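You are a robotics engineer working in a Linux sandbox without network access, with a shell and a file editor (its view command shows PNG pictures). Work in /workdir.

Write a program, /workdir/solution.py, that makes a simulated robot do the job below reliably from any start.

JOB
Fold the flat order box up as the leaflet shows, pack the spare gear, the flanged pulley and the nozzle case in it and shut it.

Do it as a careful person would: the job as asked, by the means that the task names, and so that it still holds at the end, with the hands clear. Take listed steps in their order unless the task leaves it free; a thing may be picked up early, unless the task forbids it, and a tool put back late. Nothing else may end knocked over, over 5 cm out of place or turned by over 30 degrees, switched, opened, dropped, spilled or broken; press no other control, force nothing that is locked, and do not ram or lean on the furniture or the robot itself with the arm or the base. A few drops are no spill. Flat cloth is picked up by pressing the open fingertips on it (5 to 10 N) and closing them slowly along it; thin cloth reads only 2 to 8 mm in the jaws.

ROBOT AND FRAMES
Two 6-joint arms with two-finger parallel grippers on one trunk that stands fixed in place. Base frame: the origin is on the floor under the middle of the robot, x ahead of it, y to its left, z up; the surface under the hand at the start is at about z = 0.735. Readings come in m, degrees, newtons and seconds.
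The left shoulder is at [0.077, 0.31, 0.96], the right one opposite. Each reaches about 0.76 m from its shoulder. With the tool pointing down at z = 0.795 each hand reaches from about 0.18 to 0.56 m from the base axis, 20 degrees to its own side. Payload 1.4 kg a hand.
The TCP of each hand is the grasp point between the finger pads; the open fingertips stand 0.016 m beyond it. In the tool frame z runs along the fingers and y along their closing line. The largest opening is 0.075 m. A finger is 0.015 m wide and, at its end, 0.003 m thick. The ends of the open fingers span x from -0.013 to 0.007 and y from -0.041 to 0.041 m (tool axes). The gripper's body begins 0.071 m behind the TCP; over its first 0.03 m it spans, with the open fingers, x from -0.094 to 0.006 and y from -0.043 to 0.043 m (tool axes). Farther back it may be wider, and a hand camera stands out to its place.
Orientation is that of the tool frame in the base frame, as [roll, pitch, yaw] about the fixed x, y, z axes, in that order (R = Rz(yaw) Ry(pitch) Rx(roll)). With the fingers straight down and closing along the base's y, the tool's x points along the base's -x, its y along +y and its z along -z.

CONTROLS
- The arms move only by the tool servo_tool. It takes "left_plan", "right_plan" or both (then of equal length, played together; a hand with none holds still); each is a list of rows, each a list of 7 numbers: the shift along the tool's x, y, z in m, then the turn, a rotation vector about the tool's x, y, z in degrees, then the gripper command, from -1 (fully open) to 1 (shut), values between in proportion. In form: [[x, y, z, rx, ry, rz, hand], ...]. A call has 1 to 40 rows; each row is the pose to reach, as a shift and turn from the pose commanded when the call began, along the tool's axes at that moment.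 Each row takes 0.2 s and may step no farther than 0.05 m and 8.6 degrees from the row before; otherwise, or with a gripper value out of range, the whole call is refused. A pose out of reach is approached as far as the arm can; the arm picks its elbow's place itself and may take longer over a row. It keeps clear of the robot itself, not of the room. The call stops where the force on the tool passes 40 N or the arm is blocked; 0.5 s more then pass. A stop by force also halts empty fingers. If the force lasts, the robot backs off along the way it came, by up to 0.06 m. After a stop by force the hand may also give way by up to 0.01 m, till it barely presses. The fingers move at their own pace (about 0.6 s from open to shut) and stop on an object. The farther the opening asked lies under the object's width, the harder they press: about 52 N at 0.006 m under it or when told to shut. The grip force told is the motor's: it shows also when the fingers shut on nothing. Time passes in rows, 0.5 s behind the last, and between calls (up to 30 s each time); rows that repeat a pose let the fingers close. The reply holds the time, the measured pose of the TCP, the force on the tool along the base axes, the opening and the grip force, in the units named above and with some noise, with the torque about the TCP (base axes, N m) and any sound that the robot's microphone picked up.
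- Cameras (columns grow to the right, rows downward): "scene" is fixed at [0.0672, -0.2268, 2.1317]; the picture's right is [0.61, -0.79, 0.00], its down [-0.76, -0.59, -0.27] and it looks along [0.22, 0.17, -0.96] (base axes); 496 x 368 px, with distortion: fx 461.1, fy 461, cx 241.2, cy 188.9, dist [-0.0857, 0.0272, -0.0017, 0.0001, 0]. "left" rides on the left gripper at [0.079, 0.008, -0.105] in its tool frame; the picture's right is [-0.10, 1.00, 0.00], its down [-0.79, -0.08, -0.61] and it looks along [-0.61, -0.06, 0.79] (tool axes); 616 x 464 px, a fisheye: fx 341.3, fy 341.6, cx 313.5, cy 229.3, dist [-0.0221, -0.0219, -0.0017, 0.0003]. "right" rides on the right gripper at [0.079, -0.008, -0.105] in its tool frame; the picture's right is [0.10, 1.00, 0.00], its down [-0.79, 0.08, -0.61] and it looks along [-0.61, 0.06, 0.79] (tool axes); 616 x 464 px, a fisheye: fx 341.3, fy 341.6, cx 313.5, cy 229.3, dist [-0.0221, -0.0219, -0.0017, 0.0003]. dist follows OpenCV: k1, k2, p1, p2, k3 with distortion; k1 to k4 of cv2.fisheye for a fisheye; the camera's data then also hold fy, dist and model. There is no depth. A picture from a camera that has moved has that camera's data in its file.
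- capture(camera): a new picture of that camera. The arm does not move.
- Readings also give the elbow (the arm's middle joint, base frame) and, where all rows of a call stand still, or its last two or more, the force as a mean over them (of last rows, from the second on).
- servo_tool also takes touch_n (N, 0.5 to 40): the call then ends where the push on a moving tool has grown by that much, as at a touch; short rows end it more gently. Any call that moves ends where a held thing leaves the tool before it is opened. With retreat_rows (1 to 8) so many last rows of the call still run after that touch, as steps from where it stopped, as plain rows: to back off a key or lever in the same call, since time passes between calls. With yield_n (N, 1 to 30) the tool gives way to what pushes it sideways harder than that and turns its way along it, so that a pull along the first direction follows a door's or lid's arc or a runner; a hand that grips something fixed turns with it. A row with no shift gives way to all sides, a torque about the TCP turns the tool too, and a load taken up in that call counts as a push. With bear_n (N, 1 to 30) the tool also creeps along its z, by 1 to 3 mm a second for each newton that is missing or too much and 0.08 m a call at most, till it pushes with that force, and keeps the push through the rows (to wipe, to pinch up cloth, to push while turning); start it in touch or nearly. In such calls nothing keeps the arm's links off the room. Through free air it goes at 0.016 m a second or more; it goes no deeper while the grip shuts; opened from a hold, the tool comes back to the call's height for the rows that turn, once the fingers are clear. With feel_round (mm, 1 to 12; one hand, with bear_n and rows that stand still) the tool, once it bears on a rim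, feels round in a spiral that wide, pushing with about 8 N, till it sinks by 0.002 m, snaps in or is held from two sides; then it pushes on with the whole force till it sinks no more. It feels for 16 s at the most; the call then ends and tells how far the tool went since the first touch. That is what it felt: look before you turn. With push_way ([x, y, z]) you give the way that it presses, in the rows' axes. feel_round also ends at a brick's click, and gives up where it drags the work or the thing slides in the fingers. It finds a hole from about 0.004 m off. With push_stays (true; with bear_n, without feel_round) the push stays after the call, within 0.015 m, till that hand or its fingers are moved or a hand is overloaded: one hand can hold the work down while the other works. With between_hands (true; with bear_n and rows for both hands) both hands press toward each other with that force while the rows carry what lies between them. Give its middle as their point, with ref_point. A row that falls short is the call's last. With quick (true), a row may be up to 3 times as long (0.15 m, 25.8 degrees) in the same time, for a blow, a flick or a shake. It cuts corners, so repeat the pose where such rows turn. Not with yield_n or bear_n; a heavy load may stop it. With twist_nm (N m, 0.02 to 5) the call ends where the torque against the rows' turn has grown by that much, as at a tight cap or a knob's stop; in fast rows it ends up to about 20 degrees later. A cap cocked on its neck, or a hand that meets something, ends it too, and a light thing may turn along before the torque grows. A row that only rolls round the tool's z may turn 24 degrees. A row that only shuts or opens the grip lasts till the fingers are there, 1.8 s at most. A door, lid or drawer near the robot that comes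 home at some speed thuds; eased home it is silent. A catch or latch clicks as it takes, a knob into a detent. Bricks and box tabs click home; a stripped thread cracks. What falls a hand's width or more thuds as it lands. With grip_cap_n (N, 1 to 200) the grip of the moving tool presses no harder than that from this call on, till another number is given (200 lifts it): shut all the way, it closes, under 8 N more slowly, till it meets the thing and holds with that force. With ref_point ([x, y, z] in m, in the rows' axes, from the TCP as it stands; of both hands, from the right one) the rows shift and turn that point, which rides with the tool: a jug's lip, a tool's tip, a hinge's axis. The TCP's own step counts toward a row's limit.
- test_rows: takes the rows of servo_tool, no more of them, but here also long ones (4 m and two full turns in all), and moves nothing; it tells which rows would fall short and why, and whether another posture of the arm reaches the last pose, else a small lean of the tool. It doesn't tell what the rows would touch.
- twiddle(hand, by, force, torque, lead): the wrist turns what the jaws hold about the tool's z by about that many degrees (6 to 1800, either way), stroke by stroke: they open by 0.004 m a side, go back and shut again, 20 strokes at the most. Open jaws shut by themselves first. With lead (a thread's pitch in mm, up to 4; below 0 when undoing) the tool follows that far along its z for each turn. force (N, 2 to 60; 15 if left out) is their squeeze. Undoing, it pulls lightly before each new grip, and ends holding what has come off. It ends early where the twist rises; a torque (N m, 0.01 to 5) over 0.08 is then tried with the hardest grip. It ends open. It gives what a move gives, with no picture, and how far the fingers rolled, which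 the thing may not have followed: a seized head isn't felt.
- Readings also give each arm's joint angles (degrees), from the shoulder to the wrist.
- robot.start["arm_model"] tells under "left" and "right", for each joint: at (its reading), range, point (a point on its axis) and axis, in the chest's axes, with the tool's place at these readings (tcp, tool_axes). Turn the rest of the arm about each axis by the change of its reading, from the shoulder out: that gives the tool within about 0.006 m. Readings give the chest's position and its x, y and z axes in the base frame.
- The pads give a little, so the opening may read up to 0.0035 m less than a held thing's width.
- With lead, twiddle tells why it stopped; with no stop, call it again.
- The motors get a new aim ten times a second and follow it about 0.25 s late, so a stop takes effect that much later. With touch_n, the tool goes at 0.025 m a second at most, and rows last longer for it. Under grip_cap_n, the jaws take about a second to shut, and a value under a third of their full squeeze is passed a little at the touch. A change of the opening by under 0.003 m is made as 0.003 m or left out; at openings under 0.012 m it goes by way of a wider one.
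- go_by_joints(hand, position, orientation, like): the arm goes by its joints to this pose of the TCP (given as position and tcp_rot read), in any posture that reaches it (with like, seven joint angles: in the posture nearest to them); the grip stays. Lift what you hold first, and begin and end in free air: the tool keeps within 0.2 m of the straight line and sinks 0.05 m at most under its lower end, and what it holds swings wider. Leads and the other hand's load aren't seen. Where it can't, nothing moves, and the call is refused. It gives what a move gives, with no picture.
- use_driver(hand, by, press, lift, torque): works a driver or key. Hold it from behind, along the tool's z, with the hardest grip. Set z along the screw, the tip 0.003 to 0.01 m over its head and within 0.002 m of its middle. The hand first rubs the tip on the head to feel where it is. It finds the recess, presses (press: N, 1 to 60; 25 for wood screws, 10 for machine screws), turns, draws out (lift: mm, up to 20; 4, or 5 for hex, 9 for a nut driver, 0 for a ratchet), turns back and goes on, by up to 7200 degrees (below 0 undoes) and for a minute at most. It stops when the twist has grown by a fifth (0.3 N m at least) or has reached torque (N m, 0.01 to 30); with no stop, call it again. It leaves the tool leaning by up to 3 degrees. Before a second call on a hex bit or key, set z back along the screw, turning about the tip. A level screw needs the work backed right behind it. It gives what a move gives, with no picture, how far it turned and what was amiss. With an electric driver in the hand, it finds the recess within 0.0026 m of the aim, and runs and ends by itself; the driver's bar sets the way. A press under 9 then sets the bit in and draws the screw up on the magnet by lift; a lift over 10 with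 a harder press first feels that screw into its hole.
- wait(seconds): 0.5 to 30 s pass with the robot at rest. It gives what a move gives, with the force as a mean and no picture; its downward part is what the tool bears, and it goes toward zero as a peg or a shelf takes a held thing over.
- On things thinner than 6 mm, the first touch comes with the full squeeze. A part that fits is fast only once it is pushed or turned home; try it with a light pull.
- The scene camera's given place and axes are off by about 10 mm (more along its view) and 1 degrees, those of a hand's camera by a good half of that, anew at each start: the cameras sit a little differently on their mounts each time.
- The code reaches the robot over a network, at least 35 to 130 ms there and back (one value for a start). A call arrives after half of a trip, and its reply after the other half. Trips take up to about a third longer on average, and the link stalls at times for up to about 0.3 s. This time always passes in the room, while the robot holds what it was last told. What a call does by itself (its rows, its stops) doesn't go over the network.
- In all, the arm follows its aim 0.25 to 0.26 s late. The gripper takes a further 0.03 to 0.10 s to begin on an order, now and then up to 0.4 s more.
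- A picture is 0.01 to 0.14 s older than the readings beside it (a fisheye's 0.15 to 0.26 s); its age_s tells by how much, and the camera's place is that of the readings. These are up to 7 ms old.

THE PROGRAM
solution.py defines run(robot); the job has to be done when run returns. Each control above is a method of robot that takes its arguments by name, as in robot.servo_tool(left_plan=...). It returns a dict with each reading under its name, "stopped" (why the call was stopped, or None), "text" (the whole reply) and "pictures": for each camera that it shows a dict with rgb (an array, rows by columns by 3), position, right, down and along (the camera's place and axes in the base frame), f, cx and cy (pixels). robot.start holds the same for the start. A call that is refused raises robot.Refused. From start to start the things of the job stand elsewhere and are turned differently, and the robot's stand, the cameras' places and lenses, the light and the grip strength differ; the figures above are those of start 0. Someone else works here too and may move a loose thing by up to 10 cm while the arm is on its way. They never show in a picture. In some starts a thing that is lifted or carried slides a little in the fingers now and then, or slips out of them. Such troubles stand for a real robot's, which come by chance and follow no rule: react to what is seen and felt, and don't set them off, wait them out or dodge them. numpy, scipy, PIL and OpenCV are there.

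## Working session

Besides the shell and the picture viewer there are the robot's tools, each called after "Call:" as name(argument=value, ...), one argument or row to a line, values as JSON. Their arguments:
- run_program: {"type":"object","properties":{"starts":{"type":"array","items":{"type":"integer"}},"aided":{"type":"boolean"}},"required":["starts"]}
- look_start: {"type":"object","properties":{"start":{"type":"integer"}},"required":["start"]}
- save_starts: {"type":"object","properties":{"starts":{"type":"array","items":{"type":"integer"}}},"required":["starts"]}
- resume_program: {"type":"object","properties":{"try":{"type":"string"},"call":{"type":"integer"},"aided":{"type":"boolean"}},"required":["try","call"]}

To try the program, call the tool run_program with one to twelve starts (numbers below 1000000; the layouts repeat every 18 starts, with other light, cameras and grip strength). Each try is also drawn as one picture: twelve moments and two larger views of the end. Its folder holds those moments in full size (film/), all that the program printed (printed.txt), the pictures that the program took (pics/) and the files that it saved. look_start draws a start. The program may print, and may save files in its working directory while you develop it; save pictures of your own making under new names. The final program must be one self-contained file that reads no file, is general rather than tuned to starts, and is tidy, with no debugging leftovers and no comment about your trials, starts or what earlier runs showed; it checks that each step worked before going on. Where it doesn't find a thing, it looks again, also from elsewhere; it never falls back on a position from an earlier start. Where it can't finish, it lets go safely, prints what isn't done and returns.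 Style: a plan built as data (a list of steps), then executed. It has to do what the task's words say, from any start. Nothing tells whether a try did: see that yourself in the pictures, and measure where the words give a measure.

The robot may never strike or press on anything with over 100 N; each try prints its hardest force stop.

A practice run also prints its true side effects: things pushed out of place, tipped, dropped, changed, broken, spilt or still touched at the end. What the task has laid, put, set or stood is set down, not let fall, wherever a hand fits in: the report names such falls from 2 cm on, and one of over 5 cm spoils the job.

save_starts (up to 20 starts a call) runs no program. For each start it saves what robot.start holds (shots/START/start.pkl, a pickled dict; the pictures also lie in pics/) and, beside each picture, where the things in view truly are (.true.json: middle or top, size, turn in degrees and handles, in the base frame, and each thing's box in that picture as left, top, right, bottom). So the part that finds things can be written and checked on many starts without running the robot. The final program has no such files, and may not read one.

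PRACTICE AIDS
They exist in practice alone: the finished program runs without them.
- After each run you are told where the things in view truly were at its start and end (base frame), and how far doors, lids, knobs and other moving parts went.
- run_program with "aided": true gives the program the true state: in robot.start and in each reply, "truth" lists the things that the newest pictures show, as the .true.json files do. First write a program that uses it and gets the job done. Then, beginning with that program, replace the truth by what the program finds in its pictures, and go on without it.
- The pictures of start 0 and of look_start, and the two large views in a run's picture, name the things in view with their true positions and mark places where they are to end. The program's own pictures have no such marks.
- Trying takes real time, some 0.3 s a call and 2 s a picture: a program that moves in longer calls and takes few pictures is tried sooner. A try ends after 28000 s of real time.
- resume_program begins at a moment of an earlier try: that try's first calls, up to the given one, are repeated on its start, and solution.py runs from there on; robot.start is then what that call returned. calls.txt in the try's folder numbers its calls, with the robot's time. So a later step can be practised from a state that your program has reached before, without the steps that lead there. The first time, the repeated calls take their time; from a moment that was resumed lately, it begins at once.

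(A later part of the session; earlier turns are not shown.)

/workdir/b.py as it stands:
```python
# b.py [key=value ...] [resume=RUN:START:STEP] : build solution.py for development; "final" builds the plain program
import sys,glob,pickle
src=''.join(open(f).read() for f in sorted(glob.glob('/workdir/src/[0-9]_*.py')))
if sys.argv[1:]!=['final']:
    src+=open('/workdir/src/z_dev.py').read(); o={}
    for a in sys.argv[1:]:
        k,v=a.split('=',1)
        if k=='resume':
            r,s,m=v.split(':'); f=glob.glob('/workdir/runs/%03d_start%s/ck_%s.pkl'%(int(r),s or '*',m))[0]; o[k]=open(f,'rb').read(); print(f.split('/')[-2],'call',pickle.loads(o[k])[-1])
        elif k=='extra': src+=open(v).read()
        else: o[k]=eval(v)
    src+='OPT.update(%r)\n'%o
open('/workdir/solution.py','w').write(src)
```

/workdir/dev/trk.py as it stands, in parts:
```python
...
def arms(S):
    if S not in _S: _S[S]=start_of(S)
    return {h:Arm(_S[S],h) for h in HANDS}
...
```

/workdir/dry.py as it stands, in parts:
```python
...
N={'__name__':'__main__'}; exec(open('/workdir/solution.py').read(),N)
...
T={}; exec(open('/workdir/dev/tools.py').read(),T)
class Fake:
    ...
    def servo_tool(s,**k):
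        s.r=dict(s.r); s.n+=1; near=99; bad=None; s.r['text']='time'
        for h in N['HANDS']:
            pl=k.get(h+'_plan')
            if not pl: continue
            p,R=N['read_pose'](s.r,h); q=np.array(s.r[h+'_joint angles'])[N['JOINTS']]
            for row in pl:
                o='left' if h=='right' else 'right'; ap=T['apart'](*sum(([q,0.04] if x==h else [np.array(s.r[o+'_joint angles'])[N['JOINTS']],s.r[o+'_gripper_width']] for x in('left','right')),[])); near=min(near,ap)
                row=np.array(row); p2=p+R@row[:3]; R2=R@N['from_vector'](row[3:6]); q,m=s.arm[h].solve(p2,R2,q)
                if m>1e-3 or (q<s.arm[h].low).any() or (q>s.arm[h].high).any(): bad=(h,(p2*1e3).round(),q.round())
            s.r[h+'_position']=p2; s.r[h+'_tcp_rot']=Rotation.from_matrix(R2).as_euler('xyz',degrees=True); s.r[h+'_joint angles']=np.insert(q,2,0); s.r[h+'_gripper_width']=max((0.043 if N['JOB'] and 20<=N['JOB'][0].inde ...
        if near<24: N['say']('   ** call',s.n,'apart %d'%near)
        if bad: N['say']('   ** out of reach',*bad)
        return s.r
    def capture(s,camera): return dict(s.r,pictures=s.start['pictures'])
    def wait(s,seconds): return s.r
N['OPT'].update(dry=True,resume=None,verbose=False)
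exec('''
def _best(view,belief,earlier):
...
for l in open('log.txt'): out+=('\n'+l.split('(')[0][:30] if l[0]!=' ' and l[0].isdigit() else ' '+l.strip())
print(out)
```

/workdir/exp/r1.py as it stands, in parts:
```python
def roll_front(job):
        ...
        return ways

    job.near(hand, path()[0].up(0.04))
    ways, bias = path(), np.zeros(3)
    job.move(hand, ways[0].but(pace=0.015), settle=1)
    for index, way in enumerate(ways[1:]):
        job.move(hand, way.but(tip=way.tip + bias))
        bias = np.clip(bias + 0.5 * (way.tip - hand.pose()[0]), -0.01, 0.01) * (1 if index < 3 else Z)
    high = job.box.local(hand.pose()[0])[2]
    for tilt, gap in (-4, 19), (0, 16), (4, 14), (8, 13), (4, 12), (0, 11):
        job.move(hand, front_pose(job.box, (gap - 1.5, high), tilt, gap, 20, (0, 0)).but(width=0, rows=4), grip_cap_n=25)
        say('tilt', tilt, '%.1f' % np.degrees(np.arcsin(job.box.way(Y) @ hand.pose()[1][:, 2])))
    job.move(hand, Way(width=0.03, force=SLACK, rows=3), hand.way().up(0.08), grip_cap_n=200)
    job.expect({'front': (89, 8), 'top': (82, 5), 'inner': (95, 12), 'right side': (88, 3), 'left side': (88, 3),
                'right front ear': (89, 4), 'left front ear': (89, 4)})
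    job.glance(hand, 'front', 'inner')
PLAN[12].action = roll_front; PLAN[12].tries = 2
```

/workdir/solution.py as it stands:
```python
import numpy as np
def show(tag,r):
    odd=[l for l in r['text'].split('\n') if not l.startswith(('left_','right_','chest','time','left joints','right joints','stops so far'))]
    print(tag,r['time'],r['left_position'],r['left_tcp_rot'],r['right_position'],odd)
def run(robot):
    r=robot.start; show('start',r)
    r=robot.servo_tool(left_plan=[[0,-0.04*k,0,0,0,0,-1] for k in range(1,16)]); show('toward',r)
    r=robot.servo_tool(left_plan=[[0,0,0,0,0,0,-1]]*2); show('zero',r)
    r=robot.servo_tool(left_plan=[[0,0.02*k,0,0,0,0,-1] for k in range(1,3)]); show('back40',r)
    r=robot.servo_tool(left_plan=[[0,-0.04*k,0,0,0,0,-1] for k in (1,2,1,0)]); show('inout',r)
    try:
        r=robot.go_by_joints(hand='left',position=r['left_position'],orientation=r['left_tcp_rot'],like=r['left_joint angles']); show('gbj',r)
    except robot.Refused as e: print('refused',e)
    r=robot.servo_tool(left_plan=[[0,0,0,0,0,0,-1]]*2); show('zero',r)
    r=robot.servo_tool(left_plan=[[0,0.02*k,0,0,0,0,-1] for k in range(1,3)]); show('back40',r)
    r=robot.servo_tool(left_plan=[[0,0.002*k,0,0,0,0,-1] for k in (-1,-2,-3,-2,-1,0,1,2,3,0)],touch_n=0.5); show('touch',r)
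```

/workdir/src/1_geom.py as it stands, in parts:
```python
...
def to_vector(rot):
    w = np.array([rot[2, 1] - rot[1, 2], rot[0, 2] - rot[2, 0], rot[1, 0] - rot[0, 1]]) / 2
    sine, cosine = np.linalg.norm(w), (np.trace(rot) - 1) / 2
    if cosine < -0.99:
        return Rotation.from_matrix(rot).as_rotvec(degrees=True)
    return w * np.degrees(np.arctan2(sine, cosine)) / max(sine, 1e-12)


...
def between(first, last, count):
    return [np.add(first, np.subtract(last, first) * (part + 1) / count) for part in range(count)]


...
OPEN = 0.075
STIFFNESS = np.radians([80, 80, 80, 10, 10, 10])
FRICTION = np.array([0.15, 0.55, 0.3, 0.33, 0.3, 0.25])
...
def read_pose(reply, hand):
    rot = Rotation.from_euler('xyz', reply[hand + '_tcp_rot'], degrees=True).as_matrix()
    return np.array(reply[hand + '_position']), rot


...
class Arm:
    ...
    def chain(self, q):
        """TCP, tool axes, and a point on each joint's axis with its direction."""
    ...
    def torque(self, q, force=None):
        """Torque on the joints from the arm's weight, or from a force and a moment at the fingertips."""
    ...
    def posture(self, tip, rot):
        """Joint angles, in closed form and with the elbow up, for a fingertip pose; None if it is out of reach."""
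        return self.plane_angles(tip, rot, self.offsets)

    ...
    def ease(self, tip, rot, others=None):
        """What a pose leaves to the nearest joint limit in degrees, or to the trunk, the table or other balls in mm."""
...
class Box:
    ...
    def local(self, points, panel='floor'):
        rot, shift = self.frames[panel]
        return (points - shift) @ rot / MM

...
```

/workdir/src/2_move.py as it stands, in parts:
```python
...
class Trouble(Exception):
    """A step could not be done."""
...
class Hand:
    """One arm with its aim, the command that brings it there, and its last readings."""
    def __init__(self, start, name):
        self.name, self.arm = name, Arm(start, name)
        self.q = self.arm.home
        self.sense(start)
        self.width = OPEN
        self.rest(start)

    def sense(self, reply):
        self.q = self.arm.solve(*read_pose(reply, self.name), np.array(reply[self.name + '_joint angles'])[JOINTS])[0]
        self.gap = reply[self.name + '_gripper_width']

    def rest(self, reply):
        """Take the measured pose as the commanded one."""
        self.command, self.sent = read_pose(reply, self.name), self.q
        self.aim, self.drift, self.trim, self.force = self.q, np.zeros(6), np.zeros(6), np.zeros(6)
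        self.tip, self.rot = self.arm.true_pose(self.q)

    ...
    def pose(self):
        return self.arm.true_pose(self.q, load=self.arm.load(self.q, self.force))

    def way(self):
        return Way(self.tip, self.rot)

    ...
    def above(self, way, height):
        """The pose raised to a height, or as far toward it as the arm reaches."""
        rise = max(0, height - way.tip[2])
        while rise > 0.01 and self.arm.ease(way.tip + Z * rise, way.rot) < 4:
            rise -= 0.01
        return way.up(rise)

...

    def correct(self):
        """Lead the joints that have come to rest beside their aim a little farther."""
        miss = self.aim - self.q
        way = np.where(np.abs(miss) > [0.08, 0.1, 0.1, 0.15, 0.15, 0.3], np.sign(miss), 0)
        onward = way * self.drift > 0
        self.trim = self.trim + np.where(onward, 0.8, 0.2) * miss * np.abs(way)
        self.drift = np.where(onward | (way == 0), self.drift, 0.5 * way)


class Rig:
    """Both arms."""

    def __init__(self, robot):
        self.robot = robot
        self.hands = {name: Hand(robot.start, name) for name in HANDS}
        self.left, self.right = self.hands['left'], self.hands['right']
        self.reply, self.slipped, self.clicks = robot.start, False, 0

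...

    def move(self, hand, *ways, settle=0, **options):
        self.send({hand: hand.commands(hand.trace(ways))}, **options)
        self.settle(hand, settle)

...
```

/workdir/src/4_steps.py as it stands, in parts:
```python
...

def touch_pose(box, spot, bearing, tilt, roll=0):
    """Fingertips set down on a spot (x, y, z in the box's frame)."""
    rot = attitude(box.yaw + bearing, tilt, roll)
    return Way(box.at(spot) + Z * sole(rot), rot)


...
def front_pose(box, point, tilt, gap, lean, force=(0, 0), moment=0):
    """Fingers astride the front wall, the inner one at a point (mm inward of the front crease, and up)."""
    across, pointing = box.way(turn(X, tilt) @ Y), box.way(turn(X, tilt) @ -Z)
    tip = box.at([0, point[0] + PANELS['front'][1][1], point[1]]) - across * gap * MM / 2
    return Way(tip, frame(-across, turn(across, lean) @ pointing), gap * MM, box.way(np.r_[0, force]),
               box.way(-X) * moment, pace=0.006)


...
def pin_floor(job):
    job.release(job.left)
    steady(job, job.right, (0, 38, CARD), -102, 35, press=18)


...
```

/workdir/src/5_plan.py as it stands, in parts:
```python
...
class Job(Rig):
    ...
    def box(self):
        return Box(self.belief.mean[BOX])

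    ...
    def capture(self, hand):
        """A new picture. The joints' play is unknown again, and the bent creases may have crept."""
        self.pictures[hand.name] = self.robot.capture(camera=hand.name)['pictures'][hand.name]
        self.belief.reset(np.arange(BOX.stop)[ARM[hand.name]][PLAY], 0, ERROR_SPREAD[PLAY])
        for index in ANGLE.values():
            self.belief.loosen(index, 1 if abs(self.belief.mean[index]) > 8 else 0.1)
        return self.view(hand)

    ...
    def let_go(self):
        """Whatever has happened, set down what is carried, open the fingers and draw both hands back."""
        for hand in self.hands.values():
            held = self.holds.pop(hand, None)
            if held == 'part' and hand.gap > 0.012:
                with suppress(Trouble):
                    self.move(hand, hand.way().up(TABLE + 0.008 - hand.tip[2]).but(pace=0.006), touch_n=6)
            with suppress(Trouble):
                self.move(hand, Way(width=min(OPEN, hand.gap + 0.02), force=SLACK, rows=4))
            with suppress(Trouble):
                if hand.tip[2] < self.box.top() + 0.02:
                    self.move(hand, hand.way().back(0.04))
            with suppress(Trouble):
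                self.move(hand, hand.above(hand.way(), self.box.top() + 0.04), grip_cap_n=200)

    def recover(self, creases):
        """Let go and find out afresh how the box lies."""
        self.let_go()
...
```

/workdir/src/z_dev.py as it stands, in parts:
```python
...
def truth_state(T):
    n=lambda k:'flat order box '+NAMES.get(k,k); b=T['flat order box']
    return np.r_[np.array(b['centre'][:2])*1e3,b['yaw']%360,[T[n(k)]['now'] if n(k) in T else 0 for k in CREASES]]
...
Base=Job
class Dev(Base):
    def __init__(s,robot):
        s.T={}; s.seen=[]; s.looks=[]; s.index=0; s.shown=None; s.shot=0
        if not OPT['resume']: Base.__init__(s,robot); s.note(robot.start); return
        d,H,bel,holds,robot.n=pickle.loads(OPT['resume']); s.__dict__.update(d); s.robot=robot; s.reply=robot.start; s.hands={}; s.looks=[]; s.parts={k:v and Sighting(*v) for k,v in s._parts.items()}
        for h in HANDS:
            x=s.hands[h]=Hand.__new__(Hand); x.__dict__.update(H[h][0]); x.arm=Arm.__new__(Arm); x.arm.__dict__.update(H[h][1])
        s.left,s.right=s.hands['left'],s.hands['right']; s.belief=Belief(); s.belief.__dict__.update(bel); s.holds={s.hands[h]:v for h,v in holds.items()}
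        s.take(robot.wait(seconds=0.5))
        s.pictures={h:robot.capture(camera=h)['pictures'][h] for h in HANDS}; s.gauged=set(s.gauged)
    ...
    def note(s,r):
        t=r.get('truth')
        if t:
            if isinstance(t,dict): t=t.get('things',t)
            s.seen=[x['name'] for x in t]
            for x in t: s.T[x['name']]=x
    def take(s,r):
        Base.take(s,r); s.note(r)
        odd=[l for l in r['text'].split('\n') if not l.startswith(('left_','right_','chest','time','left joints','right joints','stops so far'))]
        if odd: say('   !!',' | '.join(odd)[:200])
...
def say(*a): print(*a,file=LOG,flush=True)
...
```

```bash
cd /workdir && python3 - <<'EOF'
s=open('src/2_move.py').read()
a=s.index("class Rig:"); b=s.index("    def move(self, hand")
new='''def short_rows(plans):
    """Joint commands of equal length for all hands, each list led by the present one, in steps that a row may take."""
    length = max(map(len, plans.values()))
    plans = {hand: [(hand.sent, plan[0][1])] + plan + plan[-1:] * (length - len(plan)) for hand, plan in plans.items()}
    rows = {hand: plan[:1] for hand, plan in plans.items()}
    for k in range(length):
        parts = 1
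        for hand, plan in plans.items():
            a, b = hand.arm.chain(plan[k][0]), hand.arm.chain(plan[k + 1][0])
            parts = max(parts, np.linalg.norm(a[0] - b[0]) / 0.045, np.linalg.norm(to_vector(a[1].T @ b[1])) / 8)
        for hand, plan in plans.items():
            rows[hand] += [(q, plan[k + 1][1]) for q in between(plan[k][0], plan[k + 1][0], int(np.ceil(parts)))]
    return rows


class Rig:
    """Both arms."""

    def __init__(self, robot):
        self.robot = robot
        self.hands = {name: Hand(robot.start, name) for name in HANDS}
        self.left, self.right = self.hands['left'], self.hands['right']
        self.reply, self.clicks = robot.start, 0

    def call(self, control, **arguments):
        try:
            self.reply = getattr(self.robot, control)(**arguments)
        except self.robot.Refused as refusal:
            raise Trouble('a move was refused: %s' % refusal) from None
        self.clicks += self.reply['text'].count('click')
        for hand in self.hands.values():
            hand.sense(self.reply)

    def send(self, plans, **options):
        """Play joint commands, {hand: [(joints, opening)]}, in as few calls as the limits allow."""
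        rows = short_rows(plans)
        for first in range(1, max(map(len, rows.values())), 40):
            self.call('servo_tool', **options,
                      **{hand.name + '_plan': hand.plan(part[first:first + 40]) for hand, part in rows.items()})
            why, text = self.reply['stopped'], self.reply['text']
            row = re.search(r'row (\\d+)', why or text)
            last = first + int(row.group(1)) - 1 if row else first
            if why and 'left the tool' in why:
                remainder = {hand: rows[hand][last:] if hand in rows else [(hand.sent, hand.width)]
                             for hand in self.hands.values()}
                for hand in remainder:
                    hand.sent = hand.q
                return self.send(remainder, **options)
            if why:
                for hand in self.hands.values():
                    hand.rest()
                raise Trouble('a move was stopped: %s' % why)
            if 'short by' in text:
                for hand, part in rows.items():
                    hand.rest()
                    hand.sent = (part[last][0] + part[last - (hand.name + ' hand out' in text)][0]) / 2
                raise Trouble('a move fell short')

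    def rebase(self, hand):
        """Make the pose at which a hand stands free its commanded pose."""
        place, rot, angles = (self.reply[hand.name + key] for key in ('_position', '_tcp_rot', '_joint angles'))
        q = hand.q
        self.call('go_by_joints', hand=hand.name, position=place, orientation=rot, like=angles)
        hand.rest()
        hand.sent = q

'''
s=s[:a]+new+s[b:]
s=s.replace('''        self.rest(start)
''','''        self.rest()
''').replace('''    def rest(self, reply):
        """Take the measured pose as the commanded one."""
        self.command, self.sent = read_pose(reply, self.name), self.q
        self.aim, self.drift, self.trim, self.force = self.q, np.zeros(6), np.zeros(6), np.zeros(6)
''','''    def rest(self):
        """Take the measured pose as the commanded one."""
        self.sent = self.aim = self.q
        self.drift, self.trim, self.force = np.zeros((3, 6))
''').replace('''    def correct(self):
''','''    def plan(self, commands):
        """Joint commands as the rows of one call."""
        rows, (place, axes) = [], self.arm.chain(self.sent)[:2]
        for self.sent, width in commands:
            tcp, rot = self.arm.chain(self.sent)[:2]
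            grip = np.clip(1 - 2 * width / OPEN, -1, 1)
            rows.append(np.r_[axes.T @ (tcp - place), to_vector(axes.T @ rot), grip].tolist())
        return rows

    def correct(self):
''')
open('src/2_move.py','w').write(s)
s=open('src/5_plan.py').read()
s=s.replace('''                self.move(hand, hand.above(hand.way(), self.box.top() + 0.04), grip_cap_n=200)
''','''                self.move(hand, hand.above(hand.way(), self.box.top() + 0.04), grip_cap_n=200)
            with suppress(Trouble):
                self.rebase(hand)
''')
open('src/5_plan.py','w').write(s)
s=open('src/z_dev.py').read()
s=s.replace("s.take(robot.wait(seconds=0.5))","s.call('wait',seconds=0.5)").replace('''    def take(s,r):
        Base.take(s,r); s.note(r)
''','''    def call(s,control,**k):
        Base.call(s,control,**k); r=s.reply; s.note(r)
''')
open('src/z_dev.py','w').write(s)
s=open('dry.py').read()
s=s.replace("    def wait(s,seconds): return s.r\n","    def wait(s,seconds): return s.r\n    def go_by_joints(s,**k): return s.r\n").replace("if near<24:","if near<int(os.environ.get('AP',24)):")
open('dry.py','w').write(s)
EOF
grep -n "\.command\b\|\.take(" src/*.py; python3 b.py verbose=0; AP=45 python3 dry.py 7 | cut -c1-330
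```

```text
dry run: calls 281

00 find the box 
01 start the right side  # right 20 0,0,120,0 # right 24 -45,-15,1 # right 23 -45,-15,1
02 start the left side  # right 15 42,0,0,-1 # right 25 0,0,-1 ** travel r {'f+1/right side': 5} # right 25 0,0,-1
03 fold the left side up  # right 15 80,0,0,-1 # right 20 0,0,0,1
04 fold the right side up  # right 20 0,-10,0,-1
05 fold the right front ear in ** call 84 apart 28 ** call 89 apart 24
06 fold the right back ear in 
07 fold the left back ear in 
08 fold the left front ear in 
09 start the inner wall  # right 25 -18,0,1
10 curl the inner wall up 
11 lift the front wall  ** call 133 apart 29
12 roll the front wall over th ** call 143 apart 27 ** call 144 apart 20 ** call 145 apart 24 ** call 146 apart 23 ** call 147 apart 26 ** call 148 apart 26 ** call 149 apart 27 ** call 150 apart 26 ** call 151 apart 42 ** call 152 apart 42 ** call 153 apart 39
13 press the tabs home  # left 18 180,20,90
14 raise the back wall and the # right 20 50,-45,1 ** call 170 apart 40 ** call 171 apart 23 ** call 174 apart 36
15 fold the right wing in  ** call 175 apart 23 # right 15 0,-1
16 fold the left wing in  # right 15 15,1
17 set the left wing 
18 set the right wing 
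19 fold the flap  # right 15 -25,-55,1
20 pack the spare gear  # left 12 49,15,180
21 pack the flanged pulley  # left 12 51,30,180
22 pack the nozzle case  # left 12 88,25,180
23 stand the back wall up 
24 shut the lid  ** call 265 apart 37 ** call 266 apart 27 LEFT []
```

```bash
cd /workdir && python3 b.py verbose=0 stop=13 && cat > /tmp/pin.py <<'EOF'
import sys,os,numpy as np,itertools
sys.argv=['x','7','''
REC=[]
_send=Rig.send
def send(s,plans,**k):
    if 10<=s.index<=12 and s.left in plans: REC.extend(q for q,w in plans[s.left])
    _send(s,plans,**k)
Rig.send=send
''']
exec(open('/workdir/dry.py').read().replace('print(out)',''))
job=N['JOB'][0]; R=N['REC']; hand=job.right; Z=N['Z']; print(len(R))
R=[q for q in R if N['JOB'][0].box.local(job.left.arm.chain(q)[0])[1]>-110][::2]
out=[]
for x,y,b,t,r in itertools.product((0,20),(38,48),(-90,-102,-115,-130),(35,40,45),(0,-30,30)):
    w=N['touch_pose'](job.box,(x,y,3),b,t,r); e=hand.arm.ease(w.tip,w.rot)
    if e<3: continue
    q=hand.arm.posture(w.tip,w.rot); f=np.r_[-18*Z,0,0,0]; c=q+hand.arm.torque(q,f)/N['STIFFNESS']
    ap=min(T['apart'](l,0.045,c,0) for l in R); ap0=min(T['apart'](l,0.045,q,0) for l in R)
    cl={k:d for k,d in T['clear'](job.box,w.tip,w.rot,0.001,25).items() if not(k[0].startswith('f') and k[1] in('floor','table'))}
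    out.append((round(ap),round(ap0),round(e),round(min(cl.values(),default=25)),min(cl,key=cl.get) if cl else '',(x,y,b,t,r)))
for o in sorted(out,reverse=True)[:25]: print(o)
print([o for o in out if o[-1]==(0,38,-102,35,0)])
EOF
timeout 550 python3 /tmp/pin.py
```

```text
dry run: calls 154
188
(51, 37, 42, -7, ('f-1', 'right back ear'), (20, 48, -130, 45, 30))
(50, 32, 41, -8, ('f+1', 'right back ear'), (20, 48, -115, 45, 0))
(49, 35, 23, -6, ('f+1', 'right back ear'), (20, 48, -102, 45, 0))
(49, 32, 11, -8, ('f+1', 'right back ear'), (20, 48, -115, 45, -30))
(48, 35, 44, -4, ('f+1', 'right back ear'), (20, 48, -115, 45, 30))
(47, 34, 47, 5, ('f+1', 'right back ear'), (0, 48, -130, 45, 30))
(47, 31, 8, 16, ('f+1', 'back'), (0, 48, -90, 45, 0))
(46, 33, 44, 9, ('f+1', 'right back ear'), (0, 48, -115, 45, 30))
(46, 32, 43, 10, ('f-1', 'back'), (0, 48, -102, 45, 30))
(46, 32, 43, -2, ('f+1', 'right back ear'), (20, 48, -102, 45, 30))
(46, 31, 7, 1, ('f+1', 'right back ear'), (20, 48, -90, 45, 0))
(46, 30, 37, 11, ('f-1', 'back'), (0, 48, -90, 45, 30))
(46, 24, 37, -7, ('f+1', 'right back ear'), (20, 48, -130, 45, 0))
(45, 31, 24, 12, ('f+1', 'right back ear'), (0, 48, -102, 45, 0))
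(45, 29, 37, 0, ('f+1', 'right back ear'), (20, 48, -90, 45, 30))
(44, 27, 32, -9, ('f+1', 'right back ear'), (20, 48, -130, 45, -30))
(43, 28, 41, -7, ('f-1', 'right back ear'), (20, 38, -130, 45, 30))
(43, 27, 42, 2, ('f+1', 'right back ear'), (0, 48, -115, 45, 0))
(43, 20, 35, -4, ('f+1', 'right back ear'), (0, 48, -130, 45, -30))
(42, 27, 45, -7, ('f-1', 'right back ear'), (20, 48, -130, 40, 30))
(42, 25, 12, 4, ('f+1', 'right back ear'), (0, 48, -115, 45, -30))
(42, 23, 44, -4, ('f+1', 'right back ear'), (20, 38, -115, 45, 0))
(41, 22, 14, -7, ('f+1', 'right back ear'), (20, 38, -115, 45, -30))
(40, 26, 25, -3, ('f+1', 'right back ear'), (20, 38, -102, 45, 0))
(40, 21, 43, -4, ('f+1', 'right back ear'), (20, 48, -115, 40, 0))
[(15, -1, 32, 11, ('f+1', 'right back ear'), (0, 38, -102, 35, 0))]
```

```bash
cd /workdir && sed -i 's/steady(job, job.right, (0, 38, CARD), -102, 35, press=18)/steady(job, job.right, (0, 40, CARD), -102, 44, press=18)/' src/4_steps.py && python3 b.py verbose=0 stop=13 extra=exp/r1.py && AP=45 python3 dry.py 7 | cut -c1-330 | tail -4; python3 b.py verbose=1 stop=13 resume=79:7:12 extra=exp/r1.py
```

```text
10 curl the inner wall up 
11 lift the front wall 
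12 roll the front wall over th ** call 144 apart 41 ** call 145 apart 44 ** call 146 apart 42 ** call 147 apart 39 ** call 148 apart 38 tilt -4 -3.4 tilt 0 0.6 tilt 4 4.3 tilt 8 8.1 tilt 4 3.2 tilt 0 -0.6
13 press the tabs home  TROUBLE stop
079_start7 call 253
```

Call:
resume_program(
  try="079_start7",
  call=253,
  aided=true,
)

```text
start 7: the program ran to its end; ended at 668 s after 49 calls; force stops 0; side effects: order box is still touched; picture: runs/083_start7/film.png
truly, at the start (base frame, m): flat order box middle [0.505, -0.191, 0.736], turned 164.0 degrees; spare gear middle [0.437, 0.154, 0.754], turned -96.0 degrees; flat order box inside top [0.505, -0.193, 0.738], turned 164.0 degrees; flanged pulley middle [0.52, 0.145, 0.754], turned -96.0 degrees; nozzle case middle [0.602, 0.135, 0.754], turned -92.0 degrees; flat order box right side middle [0.394, -0.16, 0.736], turned to 0.0 degrees (shut 90.0, open 0.0); order board middle [0.515, 0.145, 0.74], turned -96.0 degrees; flat order box right back ear middle [0.367, -0.256, 0.736], turned to 0.0 degrees (shut 90.0, open 0.0); flat order box right front ear middle [0.423, -0.061, 0.736], turned to -0.0 degrees (shut 90.0, open 0.0); flat order box right lid wing middle [0.349, -0.354, 0.736], turned to 0.0 degrees (shut 90.0, open 0.0); flat order box back wall middle [0.478, -0.288, 0.736], turned to -0.0 degrees (shut 90.0, open 0.0); flat order box front wall middle [0.533, -0.095, 0.736], turned to -0.0 degrees (shut 90.0, open 0.0); flat order box wall top middle [0.541, -0.068, 0.736], turned to -0.0 degrees (shut 90.0, open 0.0); flat order box inner wall middle [0.548, -0.042, 0.736], turned to 0.0 degrees (shut 90.0, open 0.0); flat order box lid middle [0.451,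 -0.38, 0.736], turned to 0.0 degrees (shut 90.0, open 0.0); flat order box left side middle [0.617, -0.223, 0.736], turned to 0.0 degrees (shut 90.0, open 0.0)
truly, at the end (base frame, m): flat order box middle [0.393, -0.15, 0.736], turned -168.0 degrees; spare gear middle [0.437, 0.154, 0.754], turned -96.0 degrees; flat order box inside top [0.393, -0.152, 0.738], turned -168.0 degrees; flanged pulley middle [0.52, 0.145, 0.754], turned -96.0 degrees; nozzle case middle [0.602, 0.135, 0.754], turned -92.0 degrees; flat order box back wall middle [0.414, -0.248, 0.737], turned to 0.3 degrees (shut 90.0, open 0.0); flat order box right back ear middle [0.345, -0.239, 0.761], turned to 82.2 degrees (shut 90.0, open 0.0); flat order box left back ear middle [0.473, -0.211, 0.761], turned to 83.6 degrees (shut 90.0, open 0.0); flat order box right side middle [0.303, -0.169, 0.761], turned to 89.3 degrees (shut 90.0, open 0.0); flat order box inner wall middle [0.374, -0.064, 0.797], turned to 36.7 degrees (shut 90.0, open 0.0); flat order box left side middle [0.483, -0.13, 0.761], turned to 88.3 degrees (shut 90.0, open 0.0); flat order box right front ear middle [0.316, -0.09, 0.761], turned to 86.8 degrees (shut 90.0, open 0.0); flat order box wall top middle [0.37, -0.046, 0.777], turned to 49.0 degrees (shut 90.0, open 0.0); flat order box front wall middle [0.373, -0.06, 0.755], turned to 51.2 degrees (shut 90.0, open 0.0); flat order box left front ear middle [0.439, -0.063, 0.761], turned to 85.9 degrees (shut 90.0, open 0.0); flat order box lid middle [0.434, -0.342, 0.737], turned to -0.3 degrees (shut 90.0, open 0.0)
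truly, parts that move: flat order box right side turns from 90 (shut) to 0 (open) degrees: 0 at the start, 0 to 90.1 on the way, 89.3 at the end; flat order box right back ear turns from 90 (shut) to 0 (open) degrees: 0 at the start, 0 to 82.3 on the way, 82.2 at the end; flat order box right front ear turns from 90 (shut) to 0 (open) degrees: -0 at the start, -0 to 100.6 on the way, 86.8 at the end; flat order box right lid wing turns from 90 (shut) to 0 (open) degrees: 0 at the start, 0 to 0 on the way, 0 at the end; flat order box back wall turns from 90 (shut) to 0 (open) degrees: -0 at the start, -0 to 0.3 on the way, 0.3 at the end; flat order box front wall turns from 90 (shut) to 0 (open) degrees: -0 at the start, -0 to 90.5 on the way, 51.2 at the end; flat order box wall top turns from 90 (shut) to 0 (open) degrees: -0 at the start, -0 to 98.4 on the way, 49 at the end; flat order box inner wall turns from 90 (shut) to 0 (open) degrees: 0 at the start, 0 to 65.1 on the way, 36.7 at the end
```

```bash
cd /workdir && cat $(ls -d runs/* | tail -1)/log.txt | cut -c1-160 | head -60
```

```text
12 roll the front wall over the ears (call 256, 598s) 
     r 4,34,53 e -3,4,3 F 1,2,3 w0 
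     r 2,37,18 e -2,3,3 F 0,1,1 w0 
  r259 n121 .89  |  | E -2,3,0 
     r 3,34,8 e -3,6,-2 F 0,1,-19 w0 
     l -1,-154,114 e 1,-1,0 F 0,0,-2 w48 
  l262 n114 .91  |  | E -2,4,0 
     l 0,-153,74 e 0,0,0 F 0,0,-2 w48 
     l 0,-123,81 e 0,2,2 F 1,0,1 w48 f=50 t=55 
     l 0,-99,77 e 0,3,3 F 0,1,0 w48 f=60 t=70 i=3 rfe=84 ls=80 lfe=82 
     l 0,-81,68 e 0,4,4 F 1,0,0 w48 f=71 t=81 i=4 rfe=86 lfe=89 
     l 0,-66,60 e 0,4,1 F 0,0,-1 w48 f=85 rfe=101 ls=85 lfe=106 
     l 1,-55,43 e -1,0,6 F 0,2,-4 w48 f=90 t=96 i=8 rs=90 rfe=90 ls=90 lfe=90 
     l 2,-53,35 e -2,-2,10 F 0,1,-5 w45 t=98 i=16 
     l 2,-55,29 e -2,-2,10 F 0,1,-6 w42 i=27 
     l 2,-59,27 e -2,-1,6 F 0,1,-5 w35 i=38 
     l 1,-62,26 e -1,-1,0 F 0,2,-3 w28 i=48 
     l -1,-67,26 e 1,-2,1 F 0,0,1 w21 t=97 i=60 
tilt -4 -3.3
     l -1,-68,27 e 1,-2,-1 F 0,0,0 w19 i=63 
tilt 0 0.5
     l -1,-69,27 e 1,-2,-2 F 0,0,-1 w18 f=89 
tilt 4 4.0
     l -1,-69,28 e 1,-3,-3 F 0,1,-2 w17 t=95 i=65 
tilt 8 7.7
     l 1,-68,27 e -1,-4,-2 F 0,-1,1 w17 
tilt 4 4.9
     l 1,-68,28 e -1,-4,-2 F 0,-1,3 w17 
tilt 0 1.5
     l 1,-74,102 e -1,2,3 F 0,0,3 w30 f=51 t=49 i=37 rfe=87 ls=88 lfe=86 
     l 44,-29,117 e 0,1,-1 F 0,0,-1 w30 
  l281 n170 .91 f~51 t~61(4) i~23(5) rfe~87 lfe~85 |  | E -1,3,0 t+12 i-14
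     l 0,-112,113 e 0,0,3 F 0,0,-1 w48 
  l283 n101 .90 t~55(3) i~31(4) |  | E 0,4,0 t+6 i-5
     l 1,-112,75 e -1,0,0 F -1,0,-3 w48 
     l 0,-88,63 e 0,2,0 F 0,0,0 w48 f=65 t=61 i=38 
     l 0,-86,63 e 0,3,0 F 0,1,-1 w48 
     l -1,-70,60 e 0,-2,-1 F 0,1,0 w48 f=69 t=64 i=41 
     l -2,-58,58 e 2,-6,-5 F 0,1,-1 w48 f=61 i=38 
     l -1,-54,53 e 1,0,-8 F 0,2,-7 w46 f=64 t=75 i=42 ls=90 lfe=88 
     l -1,-54,52 e 1,-1,-17 F -2,4,-15 w46 
     l 0,-56,52 e 0,-1,-30 F -2,5,-20 w43 i=40 
     l 0,-58,51 e 0,-2,-36 F -2,5,-18 w37 t=76 
     l -1,-60,50 e 1,-4,-42 F -3,5,-17 w30 i=38 rfe=89 
     l -4,-63,56 e 4,-6,-6 F 0,-1,-1 w0 f=56 t=72 i=45 
tilt -4 -2.6
     l -4,-63,56 e 4,-7,-6 F 0,0,-2 w0 
tilt 0 1.5
     l -4,-63,56 e 4,-8,-7 F 0,0,-2 w0 
tilt 4 5.3
     l -4,-63,56 e 4,-8,-7 F 0,0,-1 w0 
tilt 8 9.3
     l -2,-67,56 e 2,-5,-7 F 0,-1,1 w0 f=50 rfe=87 lfe=86 
tilt 4 5.3
     l -2,-68,57 e 2,-5,-6 F 0,0,-2 w0 
tilt 0 1.0
     l -1,-75,127 e 1,2,4 F 0,0,3 w30 t=49 i=37 ls=88 
     l 44,-28,117 e 0,0,0 F 0,0,-2 w30 
  l302 n172 .90 f~52 t~60(4) i~24(4) rfe~87 lfe~85 |  | E -1,3,0 t+11 i-12
LEFT ['roll the front wall over the ears'] 
```

```bash
cd /workdir && grep -l -E "i=(9[0-9]|10[0-9])" runs/*/log.txt runs/*/printed.txt | tr '\n' ' '; for f in $(grep -l -E " i=(9[0-9]|10[0-9])" runs/*/log.txt runs/*/printed.txt | head -8); do echo "== $f"; grep -m1 -B5 -A6 -E " i=(8[5-9]|9[0-9]|10[0-9])" $f | cut -c1-150; done
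```

```text
runs/068_start7/log.txt runs/071_start7/log.txt == runs/068_start7/log.txt
     l 0,-63,23 e 0,-1,2 F 0,2,-4 w27 i=50 
   !! stopped in row 2 (left hand): the held thing left the tool; the commanded pose is now the measured one
     l 1,-66,22 e -1,-2,-5 F -1,2,-5 w20 t=92 i=69 
     r -1,36,9 e 2,2,-3 F 0,0,-20 w0 
     l 1,-66,22 e -1,-2,-5 F -1,2,-5 w20 
     l 2,-68,22 e -2,-3,-10 F -1,2,-3 w16 t=77 i=90 
     l 1,-68,22 e -1,-3,-11 F -1,0,-3 w15 
     l 1,-68,22 e -1,-3,-11 F -1,0,-3 w15 
     l 1,-69,22 e -1,-2,-10 F -1,0,-3 w16 
     l -1,-73,86 e 1,2,5 F 1,-1,4 w30 i=101 
  look l 
12 press the tabs home (call 216, 446s) 
== runs/071_start7/log.txt
     r 2,86,93 e -2,-2,6 F 0,2,7 w62 
  look r  34,42,53
     r 92,463,220 e -1,1,-5 F 0,0,-4 w75 
     l 23,-73,60 e 0,0,1 F 0,0,0 w40 
  look l  35,39,53
     l -2,-71,21 e 2,-2,1 F 0,0,-2 w9 i=91 
     l 1,37,22 e 2,3,0 F 1,0,-6 w9 @397,-94,175 rbe=84 
     l 29,-73,71 e 1,0,3 F 1,-1,3 w36 b=30 l=43 
     l 0,-104,45 e 0,-1,0 F 0,0,1 w40 
  look l  33,39,53
     l 1,-82,32 e -1,0,0 F -1,1,-1 w40 
     r 3,234,96 e -3,-2,1 F -1,0,2 w62 
```

```bash
cd /workdir && for d in runs/0[2-6]*; do l=$(cat $d/printed.txt $d/log.txt 2>/dev/null | grep -c -i "click"); [ "$l" != 0 ] && echo -n "$d:$l "; done; echo; for d in runs/0[2-6]*; do if cat $d/printed.txt 2>/dev/null | grep -q -i "click"; then echo "== $d"; grep -m1 -i -B16 -A2 click $d/printed.txt | cut -c1-170; fi; done | tail -70
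```

```text
runs/058_start3:1 runs/066_start12:1 runs/066_start3:1 runs/066_start7:1 runs/068_start7:1 
```

```bash
cd /workdir && for d in runs/058_start3 runs/066_start12 runs/066_start3 runs/066_start7; do echo "== $d"; grep -m1 -i -B22 -A1 click $d/log.txt | cut -c1-150; done | head -100; ls runs | tr '\n' ' '
```

```text
== runs/058_start3
wait rs=89 rfe=90 rbe=80 fw=90 wt=80 iw=99 ls=90 lfe=90 lbe=77 @400,-158,736 193 t0
#seat 14.0 180 20 90
seat l -1,-70,55 e 1,-2,-2 F -0.7,-0.0,-11.0 w0 rs=89 rfe=90 rbe=80 fw=90 wt=82 iw=97 ls=90 lfe=90
   !! ['heard: click, click']
seat l -1,-70,56 e 1,-2,-4 F -0.8,-0.1,-18.5 w0 rs=89 rfe=90 rbe=80 fw=90 wt=88 iw=92 ls=90 lfe=90
== runs/066_start12
00 start the left side (call 0, 0s) @458,-189,210 
     l -68,-433,196 e 1,-1,-1 F 0,0,-1 w75 
   # right 20 (0, 0, 240, 0)
     r -2,0,33 e 2,0,0 F 0,0,-1 w75 
TROUBLE Traceback (most recent call last):
  File "solution.py", line 1364, in run
    say('LEFT',[s.name for s in work(job,PLAN[job.index:])][:1],job.changes())
                                ~~~~^^^^^^^^^^^^^^^^^^^^^^
  File "solution.py", line 1276, in work
    if not perform(job, step):
           ~~~~~~~^^^^^^^^^^^
  File "solution.py", line 1356, in perform
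    return plain(job,step)
  File "solution.py", line 1269, in perform
    job.bring(step.place)
    ~~~~~~~~~^^^^^^^^^^^^
  File "solution.py", line 1206, in bring
    (carry_tray if self.clicks >= 2 else slide_blank)(self, place)
    ~~~~~~~~~~~~~~~~~~~~~~~~~~~~~~~~~~~~~~~~~~~~~~~~~^^^^^^^^^^^^^
== runs/066_start3
00 start the left side (call 0, 0s) @489,-182,177 
     l 210,-390,195 e -1,-1,0 F 0,0,1 w75 
   # right 20 (0, 0, 300, 0)
     r 0,-1,34 e 0,1,-1 F 0,0,-2 w75 
TROUBLE Traceback (most recent call last):
  File "solution.py", line 1364, in run
    say('LEFT',[s.name for s in work(job,PLAN[job.index:])][:1],job.changes())
                                ~~~~^^^^^^^^^^^^^^^^^^^^^^
  File "solution.py", line 1276, in work
    if not perform(job, step):
           ~~~~~~~^^^^^^^^^^^
  File "solution.py", line 1356, in perform
    return plain(job,step)
  File "solution.py", line 1269, in perform
    job.bring(step.place)
    ~~~~~~~~~^^^^^^^^^^^^
  File "solution.py", line 1206, in bring
    (carry_tray if self.clicks >= 2 else slide_blank)(self, place)
    ~~~~~~~~~~~~~~~~~~~~~~~~~~~~~~~~~~~~~~~~~~~~~~~~~^^^^^^^^^^^^^
== runs/066_start7
00 start the left side (call 0, 0s) @505,-191,164 
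     l 310,-339,196 e 1,0,-1 F 0,0,-2 w75 
   # right 20 (0, 0, 300, 0)
     r -1,-2,34 e 1,2,-1 F -1,0,-2 w75 
TROUBLE Traceback (most recent call last):
  File "solution.py", line 1364, in run
    say('LEFT',[s.name for s in work(job,PLAN[job.index:])][:1],job.changes())
                                ~~~~^^^^^^^^^^^^^^^^^^^^^^
  File "solution.py", line 1276, in work
    if not perform(job, step):
           ~~~~~~~^^^^^^^^^^^
  File "solution.py", line 1356, in perform
    return plain(job,step)
  File "solution.py", line 1269, in perform
    job.bring(step.place)
    ~~~~~~~~~^^^^^^^^^^^^
  File "solution.py", line 1206, in bring
    (carry_tray if self.clicks >= 2 else slide_blank)(self, place)
    ~~~~~~~~~~~~~~~~~~~~~~~~~~~~~~~~~~~~~~~~~~~~~~~~~^^^^^^^^^^^^^
002_start3 003_start3 004_start3 005_start3 006_start3 007_start3 008_start3 009_start3 010_start3 011_start3 012_start12 012_start3 012_start7 013_start3 014_start3 015_start3 016_start3 017_start3 018_start3 019_start3 020_start3 021_start3 022_start3 023_start3 024_start3 025_start3 026_start3 027_start3 028_start3 029_start3 030_start3 031_start3 032_start3 033_start3 034_start3 035_start3 036_start3 037_start3 038_start3 039_start3 040_start3 041_start3 042_start3 043_start3 044_start3 045_start3 046_start3 047_start3 048_start3 049_start3 050_start3 051_start3 052_start3 053_start3 054_start3 055_start3 056_start3 057_start3 058_start3 059_start3 060_start3 061_start3 062_start3 063_start3 064_start3 065_start3 066_start12 066_start3 066_start7 067_start7 068_start7 069_start7 070_start7 071_start7 072_start7 073_start7 074_start7 075_start7 076_start7 077_start7 078_start3 078_start7 079_start3 079_start7 080_start7 081_start7 082_start0 083_start7 
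```

```bash
cd /workdir && for d in runs/05[3-7]_start3; do echo "== $d"; cat $d/log.txt $d/printed.txt 2>/dev/null| grep -E "iw=([6-9][0-9]|10[0-9])" | sed -E 's/(rs|rbe|ls|lbe|rfe|lfe)=-?[0-9]+ ?//g' | cut -c1-120 | head -14; done
```

```text
== runs/053_start3
== runs/054_start3
== runs/055_start3
== runs/056_start3
squeeze l 0,-64,21 e 2,-5,-6 F -0.3,-0.6,-0.2 w30 fw=87 wt=70 iw=82 @401,-156,736 193 t0
== runs/057_start3
squeeze l 1,-69,21 e -1,-2,-7 F -0.7,-0.4,-2.4 w16 fw=90 wt=77 iw=91 
squeeze l 1,-69,20 e -1,-2,-6 F -0.8,-0.3,-2.7 w16 fw=90 wt=77 iw=92 
squeeze l 1,-69,20 e -1,-2,-6 F -0.8,-0.3,-2.6 w16 fw=89 wt=77 iw=92 
squeeze l 1,-69,20 e -1,-2,-6 F -0.9,-0.2,-3.0 w16 fw=89 wt=78 iw=90 
squeeze l 0,-72,20 e 0,1,-6 F -0.5,0.1,-0.5 w30 fw=90 wt=79 iw=100 
squeeze l 0,-74,89 e 0,3,5 F 0.0,-0.2,2.7 w30 fw=90 wt=80 iw=100 
wait fw=90 wt=80 iw=99 
snap left fw=90 wt=80 iw=99 
```

```bash
cd /workdir && python3 - <<'EOF'
s=open('exp/r1.py').read()
a=s.index("    high = job.box"); b=s.index("    job.move(hand, Way(width=0.03, force")
s=s[:a]+'''    def st(tag):
        t=truth_state(job.T); say(tag,'f,t,i',t[3:6],'grip',job.reply['left_grasp_force'],'gap',hand.gap,'tilt %.1f' % np.degrees(np.arcsin(job.box.way(Y) @ hand.pose()[1][:, 2])))
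    high = job.box.local(hand.pose()[0])[2]
    for tilt, gap, cap in (-4, 19, 25), (-4, 19, 200), (2, 16, 200), (8, 14, 200), (0,12,200):
        job.move(hand, front_pose(job.box, (gap - 1.5, high), tilt, gap, 20, (0, 0)).but(width=0, rows=6), grip_cap_n=cap)
        job.robot.capture(camera='right'); st(cap)
'''+s[b:].replace('tries = 2','tries = 1')
open('exp/r2.py','w').write(s)
EOF
python3 b.py verbose=1 stop=13 resume=79:7:12 extra=exp/r2.py
```

```text
079_start7 call 253
```

Call:
resume_program(
  try="079_start7",
  call=253,
  aided=true,
)

```text
start 7: the program ran to its end; ended at 639 s after 34 calls; force stops 0; side effects: order box is still touched; picture: runs/084_start7/film.png
truly, at the start (base frame, m): flat order box middle [0.505, -0.191, 0.736], turned 164.0 degrees; spare gear middle [0.437, 0.154, 0.754], turned -96.0 degrees; flat order box inside top [0.505, -0.193, 0.738], turned 164.0 degrees; flanged pulley middle [0.52, 0.145, 0.754], turned -96.0 degrees; nozzle case middle [0.602, 0.135, 0.754], turned -92.0 degrees; flat order box right side middle [0.394, -0.16, 0.736], turned to 0.0 degrees (shut 90.0, open 0.0); order board middle [0.515, 0.145, 0.74], turned -96.0 degrees; flat order box right back ear middle [0.367, -0.256, 0.736], turned to 0.0 degrees (shut 90.0, open 0.0); flat order box right front ear middle [0.423, -0.061, 0.736], turned to -0.0 degrees (shut 90.0, open 0.0); flat order box right lid wing middle [0.349, -0.354, 0.736], turned to 0.0 degrees (shut 90.0, open 0.0); flat order box back wall middle [0.478, -0.288, 0.736], turned to -0.0 degrees (shut 90.0, open 0.0); flat order box front wall middle [0.533, -0.095, 0.736], turned to -0.0 degrees (shut 90.0, open 0.0); flat order box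 wall top middle [0.541, -0.068, 0.736], turned to -0.0 degrees (shut 90.0, open 0.0); flat order box inner wall middle [0.548, -0.042, 0.736], turned to 0.0 degrees (shut 90.0, open 0.0); flat order box lid middle [0.451, -0.38, 0.736], turned to 0.0 degrees (shut 90.0, open 0.0); flat order box left side middle [0.617, -0.223, 0.736], turned to 0.0 degrees (shut 90.0, open 0.0)
truly, at the end (base frame, m): flat order box middle [0.393, -0.15, 0.736], turned -168.0 degrees; spare gear middle [0.437, 0.154, 0.754], turned -96.0 degrees; flat order box inside top [0.394, -0.152, 0.738], turned -168.0 degrees; flanged pulley middle [0.52, 0.145, 0.754], turned -96.0 degrees; nozzle case middle [0.602, 0.135, 0.754], turned -92.0 degrees; flat order box back wall middle [0.414, -0.249, 0.737], turned to 0.2 degrees (shut 90.0, open 0.0); flat order box right back ear middle [0.346, -0.239, 0.761], turned to 82.2 degrees (shut 90.0, open 0.0); flat order box left back ear middle [0.473, -0.211, 0.761], turned to 83.6 degrees (shut 90.0, open 0.0); flat order box right side middle [0.304, -0.169, 0.761], turned to 89.7 degrees (shut 90.0, open 0.0); flat order box left side middle [0.483, -0.131, 0.761], turned to 88.3 degrees (shut 90.0, open 0.0); flat order box inner wall middle [0.376, -0.07, 0.786], turned to 65.4 degrees (shut 90.0, open 0.0); flat order box right front ear middle [0.317, -0.09, 0.761], turned to 87.1 degrees (shut 90.0, open 0.0); flat order box wall top middle [0.371, -0.047, 0.778], turned to 49.1 degrees (shut 90.0, open 0.0); flat order box front wall middle [0.374, -0.061, 0.756], turned to 51.8 degrees (shut 90.0, open 0.0); flat order box left front ear middle [0.439, -0.063, 0.761], turned to 86.1 degrees (shut 90.0, open 0.0); flat order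 box lid middle [0.434, -0.342, 0.737], turned to -0.2 degrees (shut 90.0, open 0.0)
truly, parts that move: flat order box right side turns from 90 (shut) to 0 (open) degrees: 0 at the start, 0 to 90.1 on the way, 89.7 at the end; flat order box right back ear turns from 90 (shut) to 0 (open) degrees: 0 at the start, 0 to 82.3 on the way, 82.2 at the end; flat order box right front ear turns from 90 (shut) to 0 (open) degrees: -0 at the start, -0 to 99.1 on the way, 87.1 at the end; flat order box right lid wing turns from 90 (shut) to 0 (open) degrees: 0 at the start, 0 to 0 on the way, 0 at the end; flat order box back wall turns from 90 (shut) to 0 (open) degrees: -0 at the start, -0 to 1.7 on the way, 0.2 at the end; flat order box front wall turns from 90 (shut) to 0 (open) degrees: -0 at the start, -0 to 90.6 on the way, 51.8 at the end; flat order box wall top turns from 90 (shut) to 0 (open) degrees: -0 at the start, -0 to 98.4 on the way, 49.1 at the end; flat order box inner wall turns from 90 (shut) to 0 (open) degrees: 0 at the start, 0 to 116.8 on the way, 65.4 at the end
```

```bash
cd /workdir && d=$(ls -d runs/* | tail -1); tail -n +13 $d/log.txt | cut -c1-160 | head -60; ls $d/pics | grep png | tr '\n' ' '
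```

```text
     l 1,-53,42 e -1,-2,8 F 0,1,-3 w48 f=90 t=97 i=8 rs=90 rfe=90 ls=90 lfe=90 
     l 2,-53,37 e -2,-2,9 F 0,1,-6 w45 i=15 
     l 2,-55,29 e -2,-2,10 F 0,1,-6 w42 t=98 i=26 
   !! stopped in row 2 (left hand): the held thing left the tool; the commanded pose is now the measured one
   !! stopped in row 2 (left hand): the held thing left the tool; the commanded pose is now the measured one
     l 2,-59,27 e -2,-1,6 F 0,1,-4 w35 i=36 
     r 1,36,9 e -1,5,-2 F 0,0,-20 w0 
     l 2,-59,27 e -2,-1,6 F 0,1,-4 w35 
     r 1,36,9 e -1,5,-2 F 0,0,-20 w0 
     l 2,-59,27 e -2,-1,6 F 0,1,-4 w35 
     l 2,-63,26 e -2,0,0 F 0,2,-3 w28 i=49 
     l -1,-68,26 e 1,-1,1 F 0,0,2 w21 t=97 i=60 
25 f,t,i [90.5 96.6 60. ] grip 22.7 gap 0.0207 tilt -3.4
     l 1,-68,31 e -1,0,-4 F -1,0,0 w14 t=74 i=94 b=2 rfe=92 lfe=92 t2
200 f,t,i [90.6 73.9 94.5] grip 44.1 gap 0.014 tilt -3.7
     l -1,-71,28 e 1,1,-2 F -1,1,-3 w9 t=66 i=113 b=0 rfe=90 lfe=90 
200 f,t,i [ 90.1  66.4 113.5] grip 58.4 gap 0.0086 tilt 1.4
     l -1,-71,28 e 1,0,-3 F -1,2,-5 w10 t=59 i=117 
200 f,t,i [ 90.1  59.3 116.8] grip 58.1 gap 0.0105 tilt 7.1
     l 0,-72,27 e 0,0,-1 F 0,0,0 w9 t=69 i=111 
200 f,t,i [ 90.1  68.8 111.2] grip 57.5 gap 0.0086 tilt 0.2
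     l 1,-73,103 e -1,1,3 F 0,0,3 w30 f=52 t=49 i=65 rfe=87 ls=88 lfe=86 
     l 45,-29,117 e -2,1,-1 F 0,0,2 w30 
  l287 n144 .85 f~48 t~61(5) i~61(5) rfe~83(6) lfe~83(6) |  | E 0,3,0 f-3 t+12 i-5 rfe-4
LEFT ['roll the front wall over the ears'] 
296_left.png 298_left.png 299_right.png 302_right.png 305_left.png 319_right.png 321_right.png 324_right.png 326_right.png 328_right.png 331_left.png 
```

```bash
cd /workdir && python3 - <<'EOF'
s=open('exp/r2.py').read()
a=s.index("    for tilt, gap, cap in"); b=s.index("    job.move(hand, Way(width=0.03, force")
s=s[:a]+'''    for tilt, gap, cap, push in (-4, 16, 200, 2), (2, 10, 200, 2), (-4, 10, 200, 6), (-2, 10, 12, 16), (0, 10, 7, 16), (0, 10, 7, 20):
        job.move(hand, front_pose(job.box, (gap - 1.5, high), tilt, gap, 20, (0, -push)).but(width=0, rows=6), grip_cap_n=cap)
        job.robot.capture(camera='right'); st(cap)
'''+s[b:]
open('exp/r2.py','w').write(s)
EOF
python3 b.py verbose=1 stop=13 resume=79:7:12 extra=exp/r2.py
```

```text
079_start7 call 253
```

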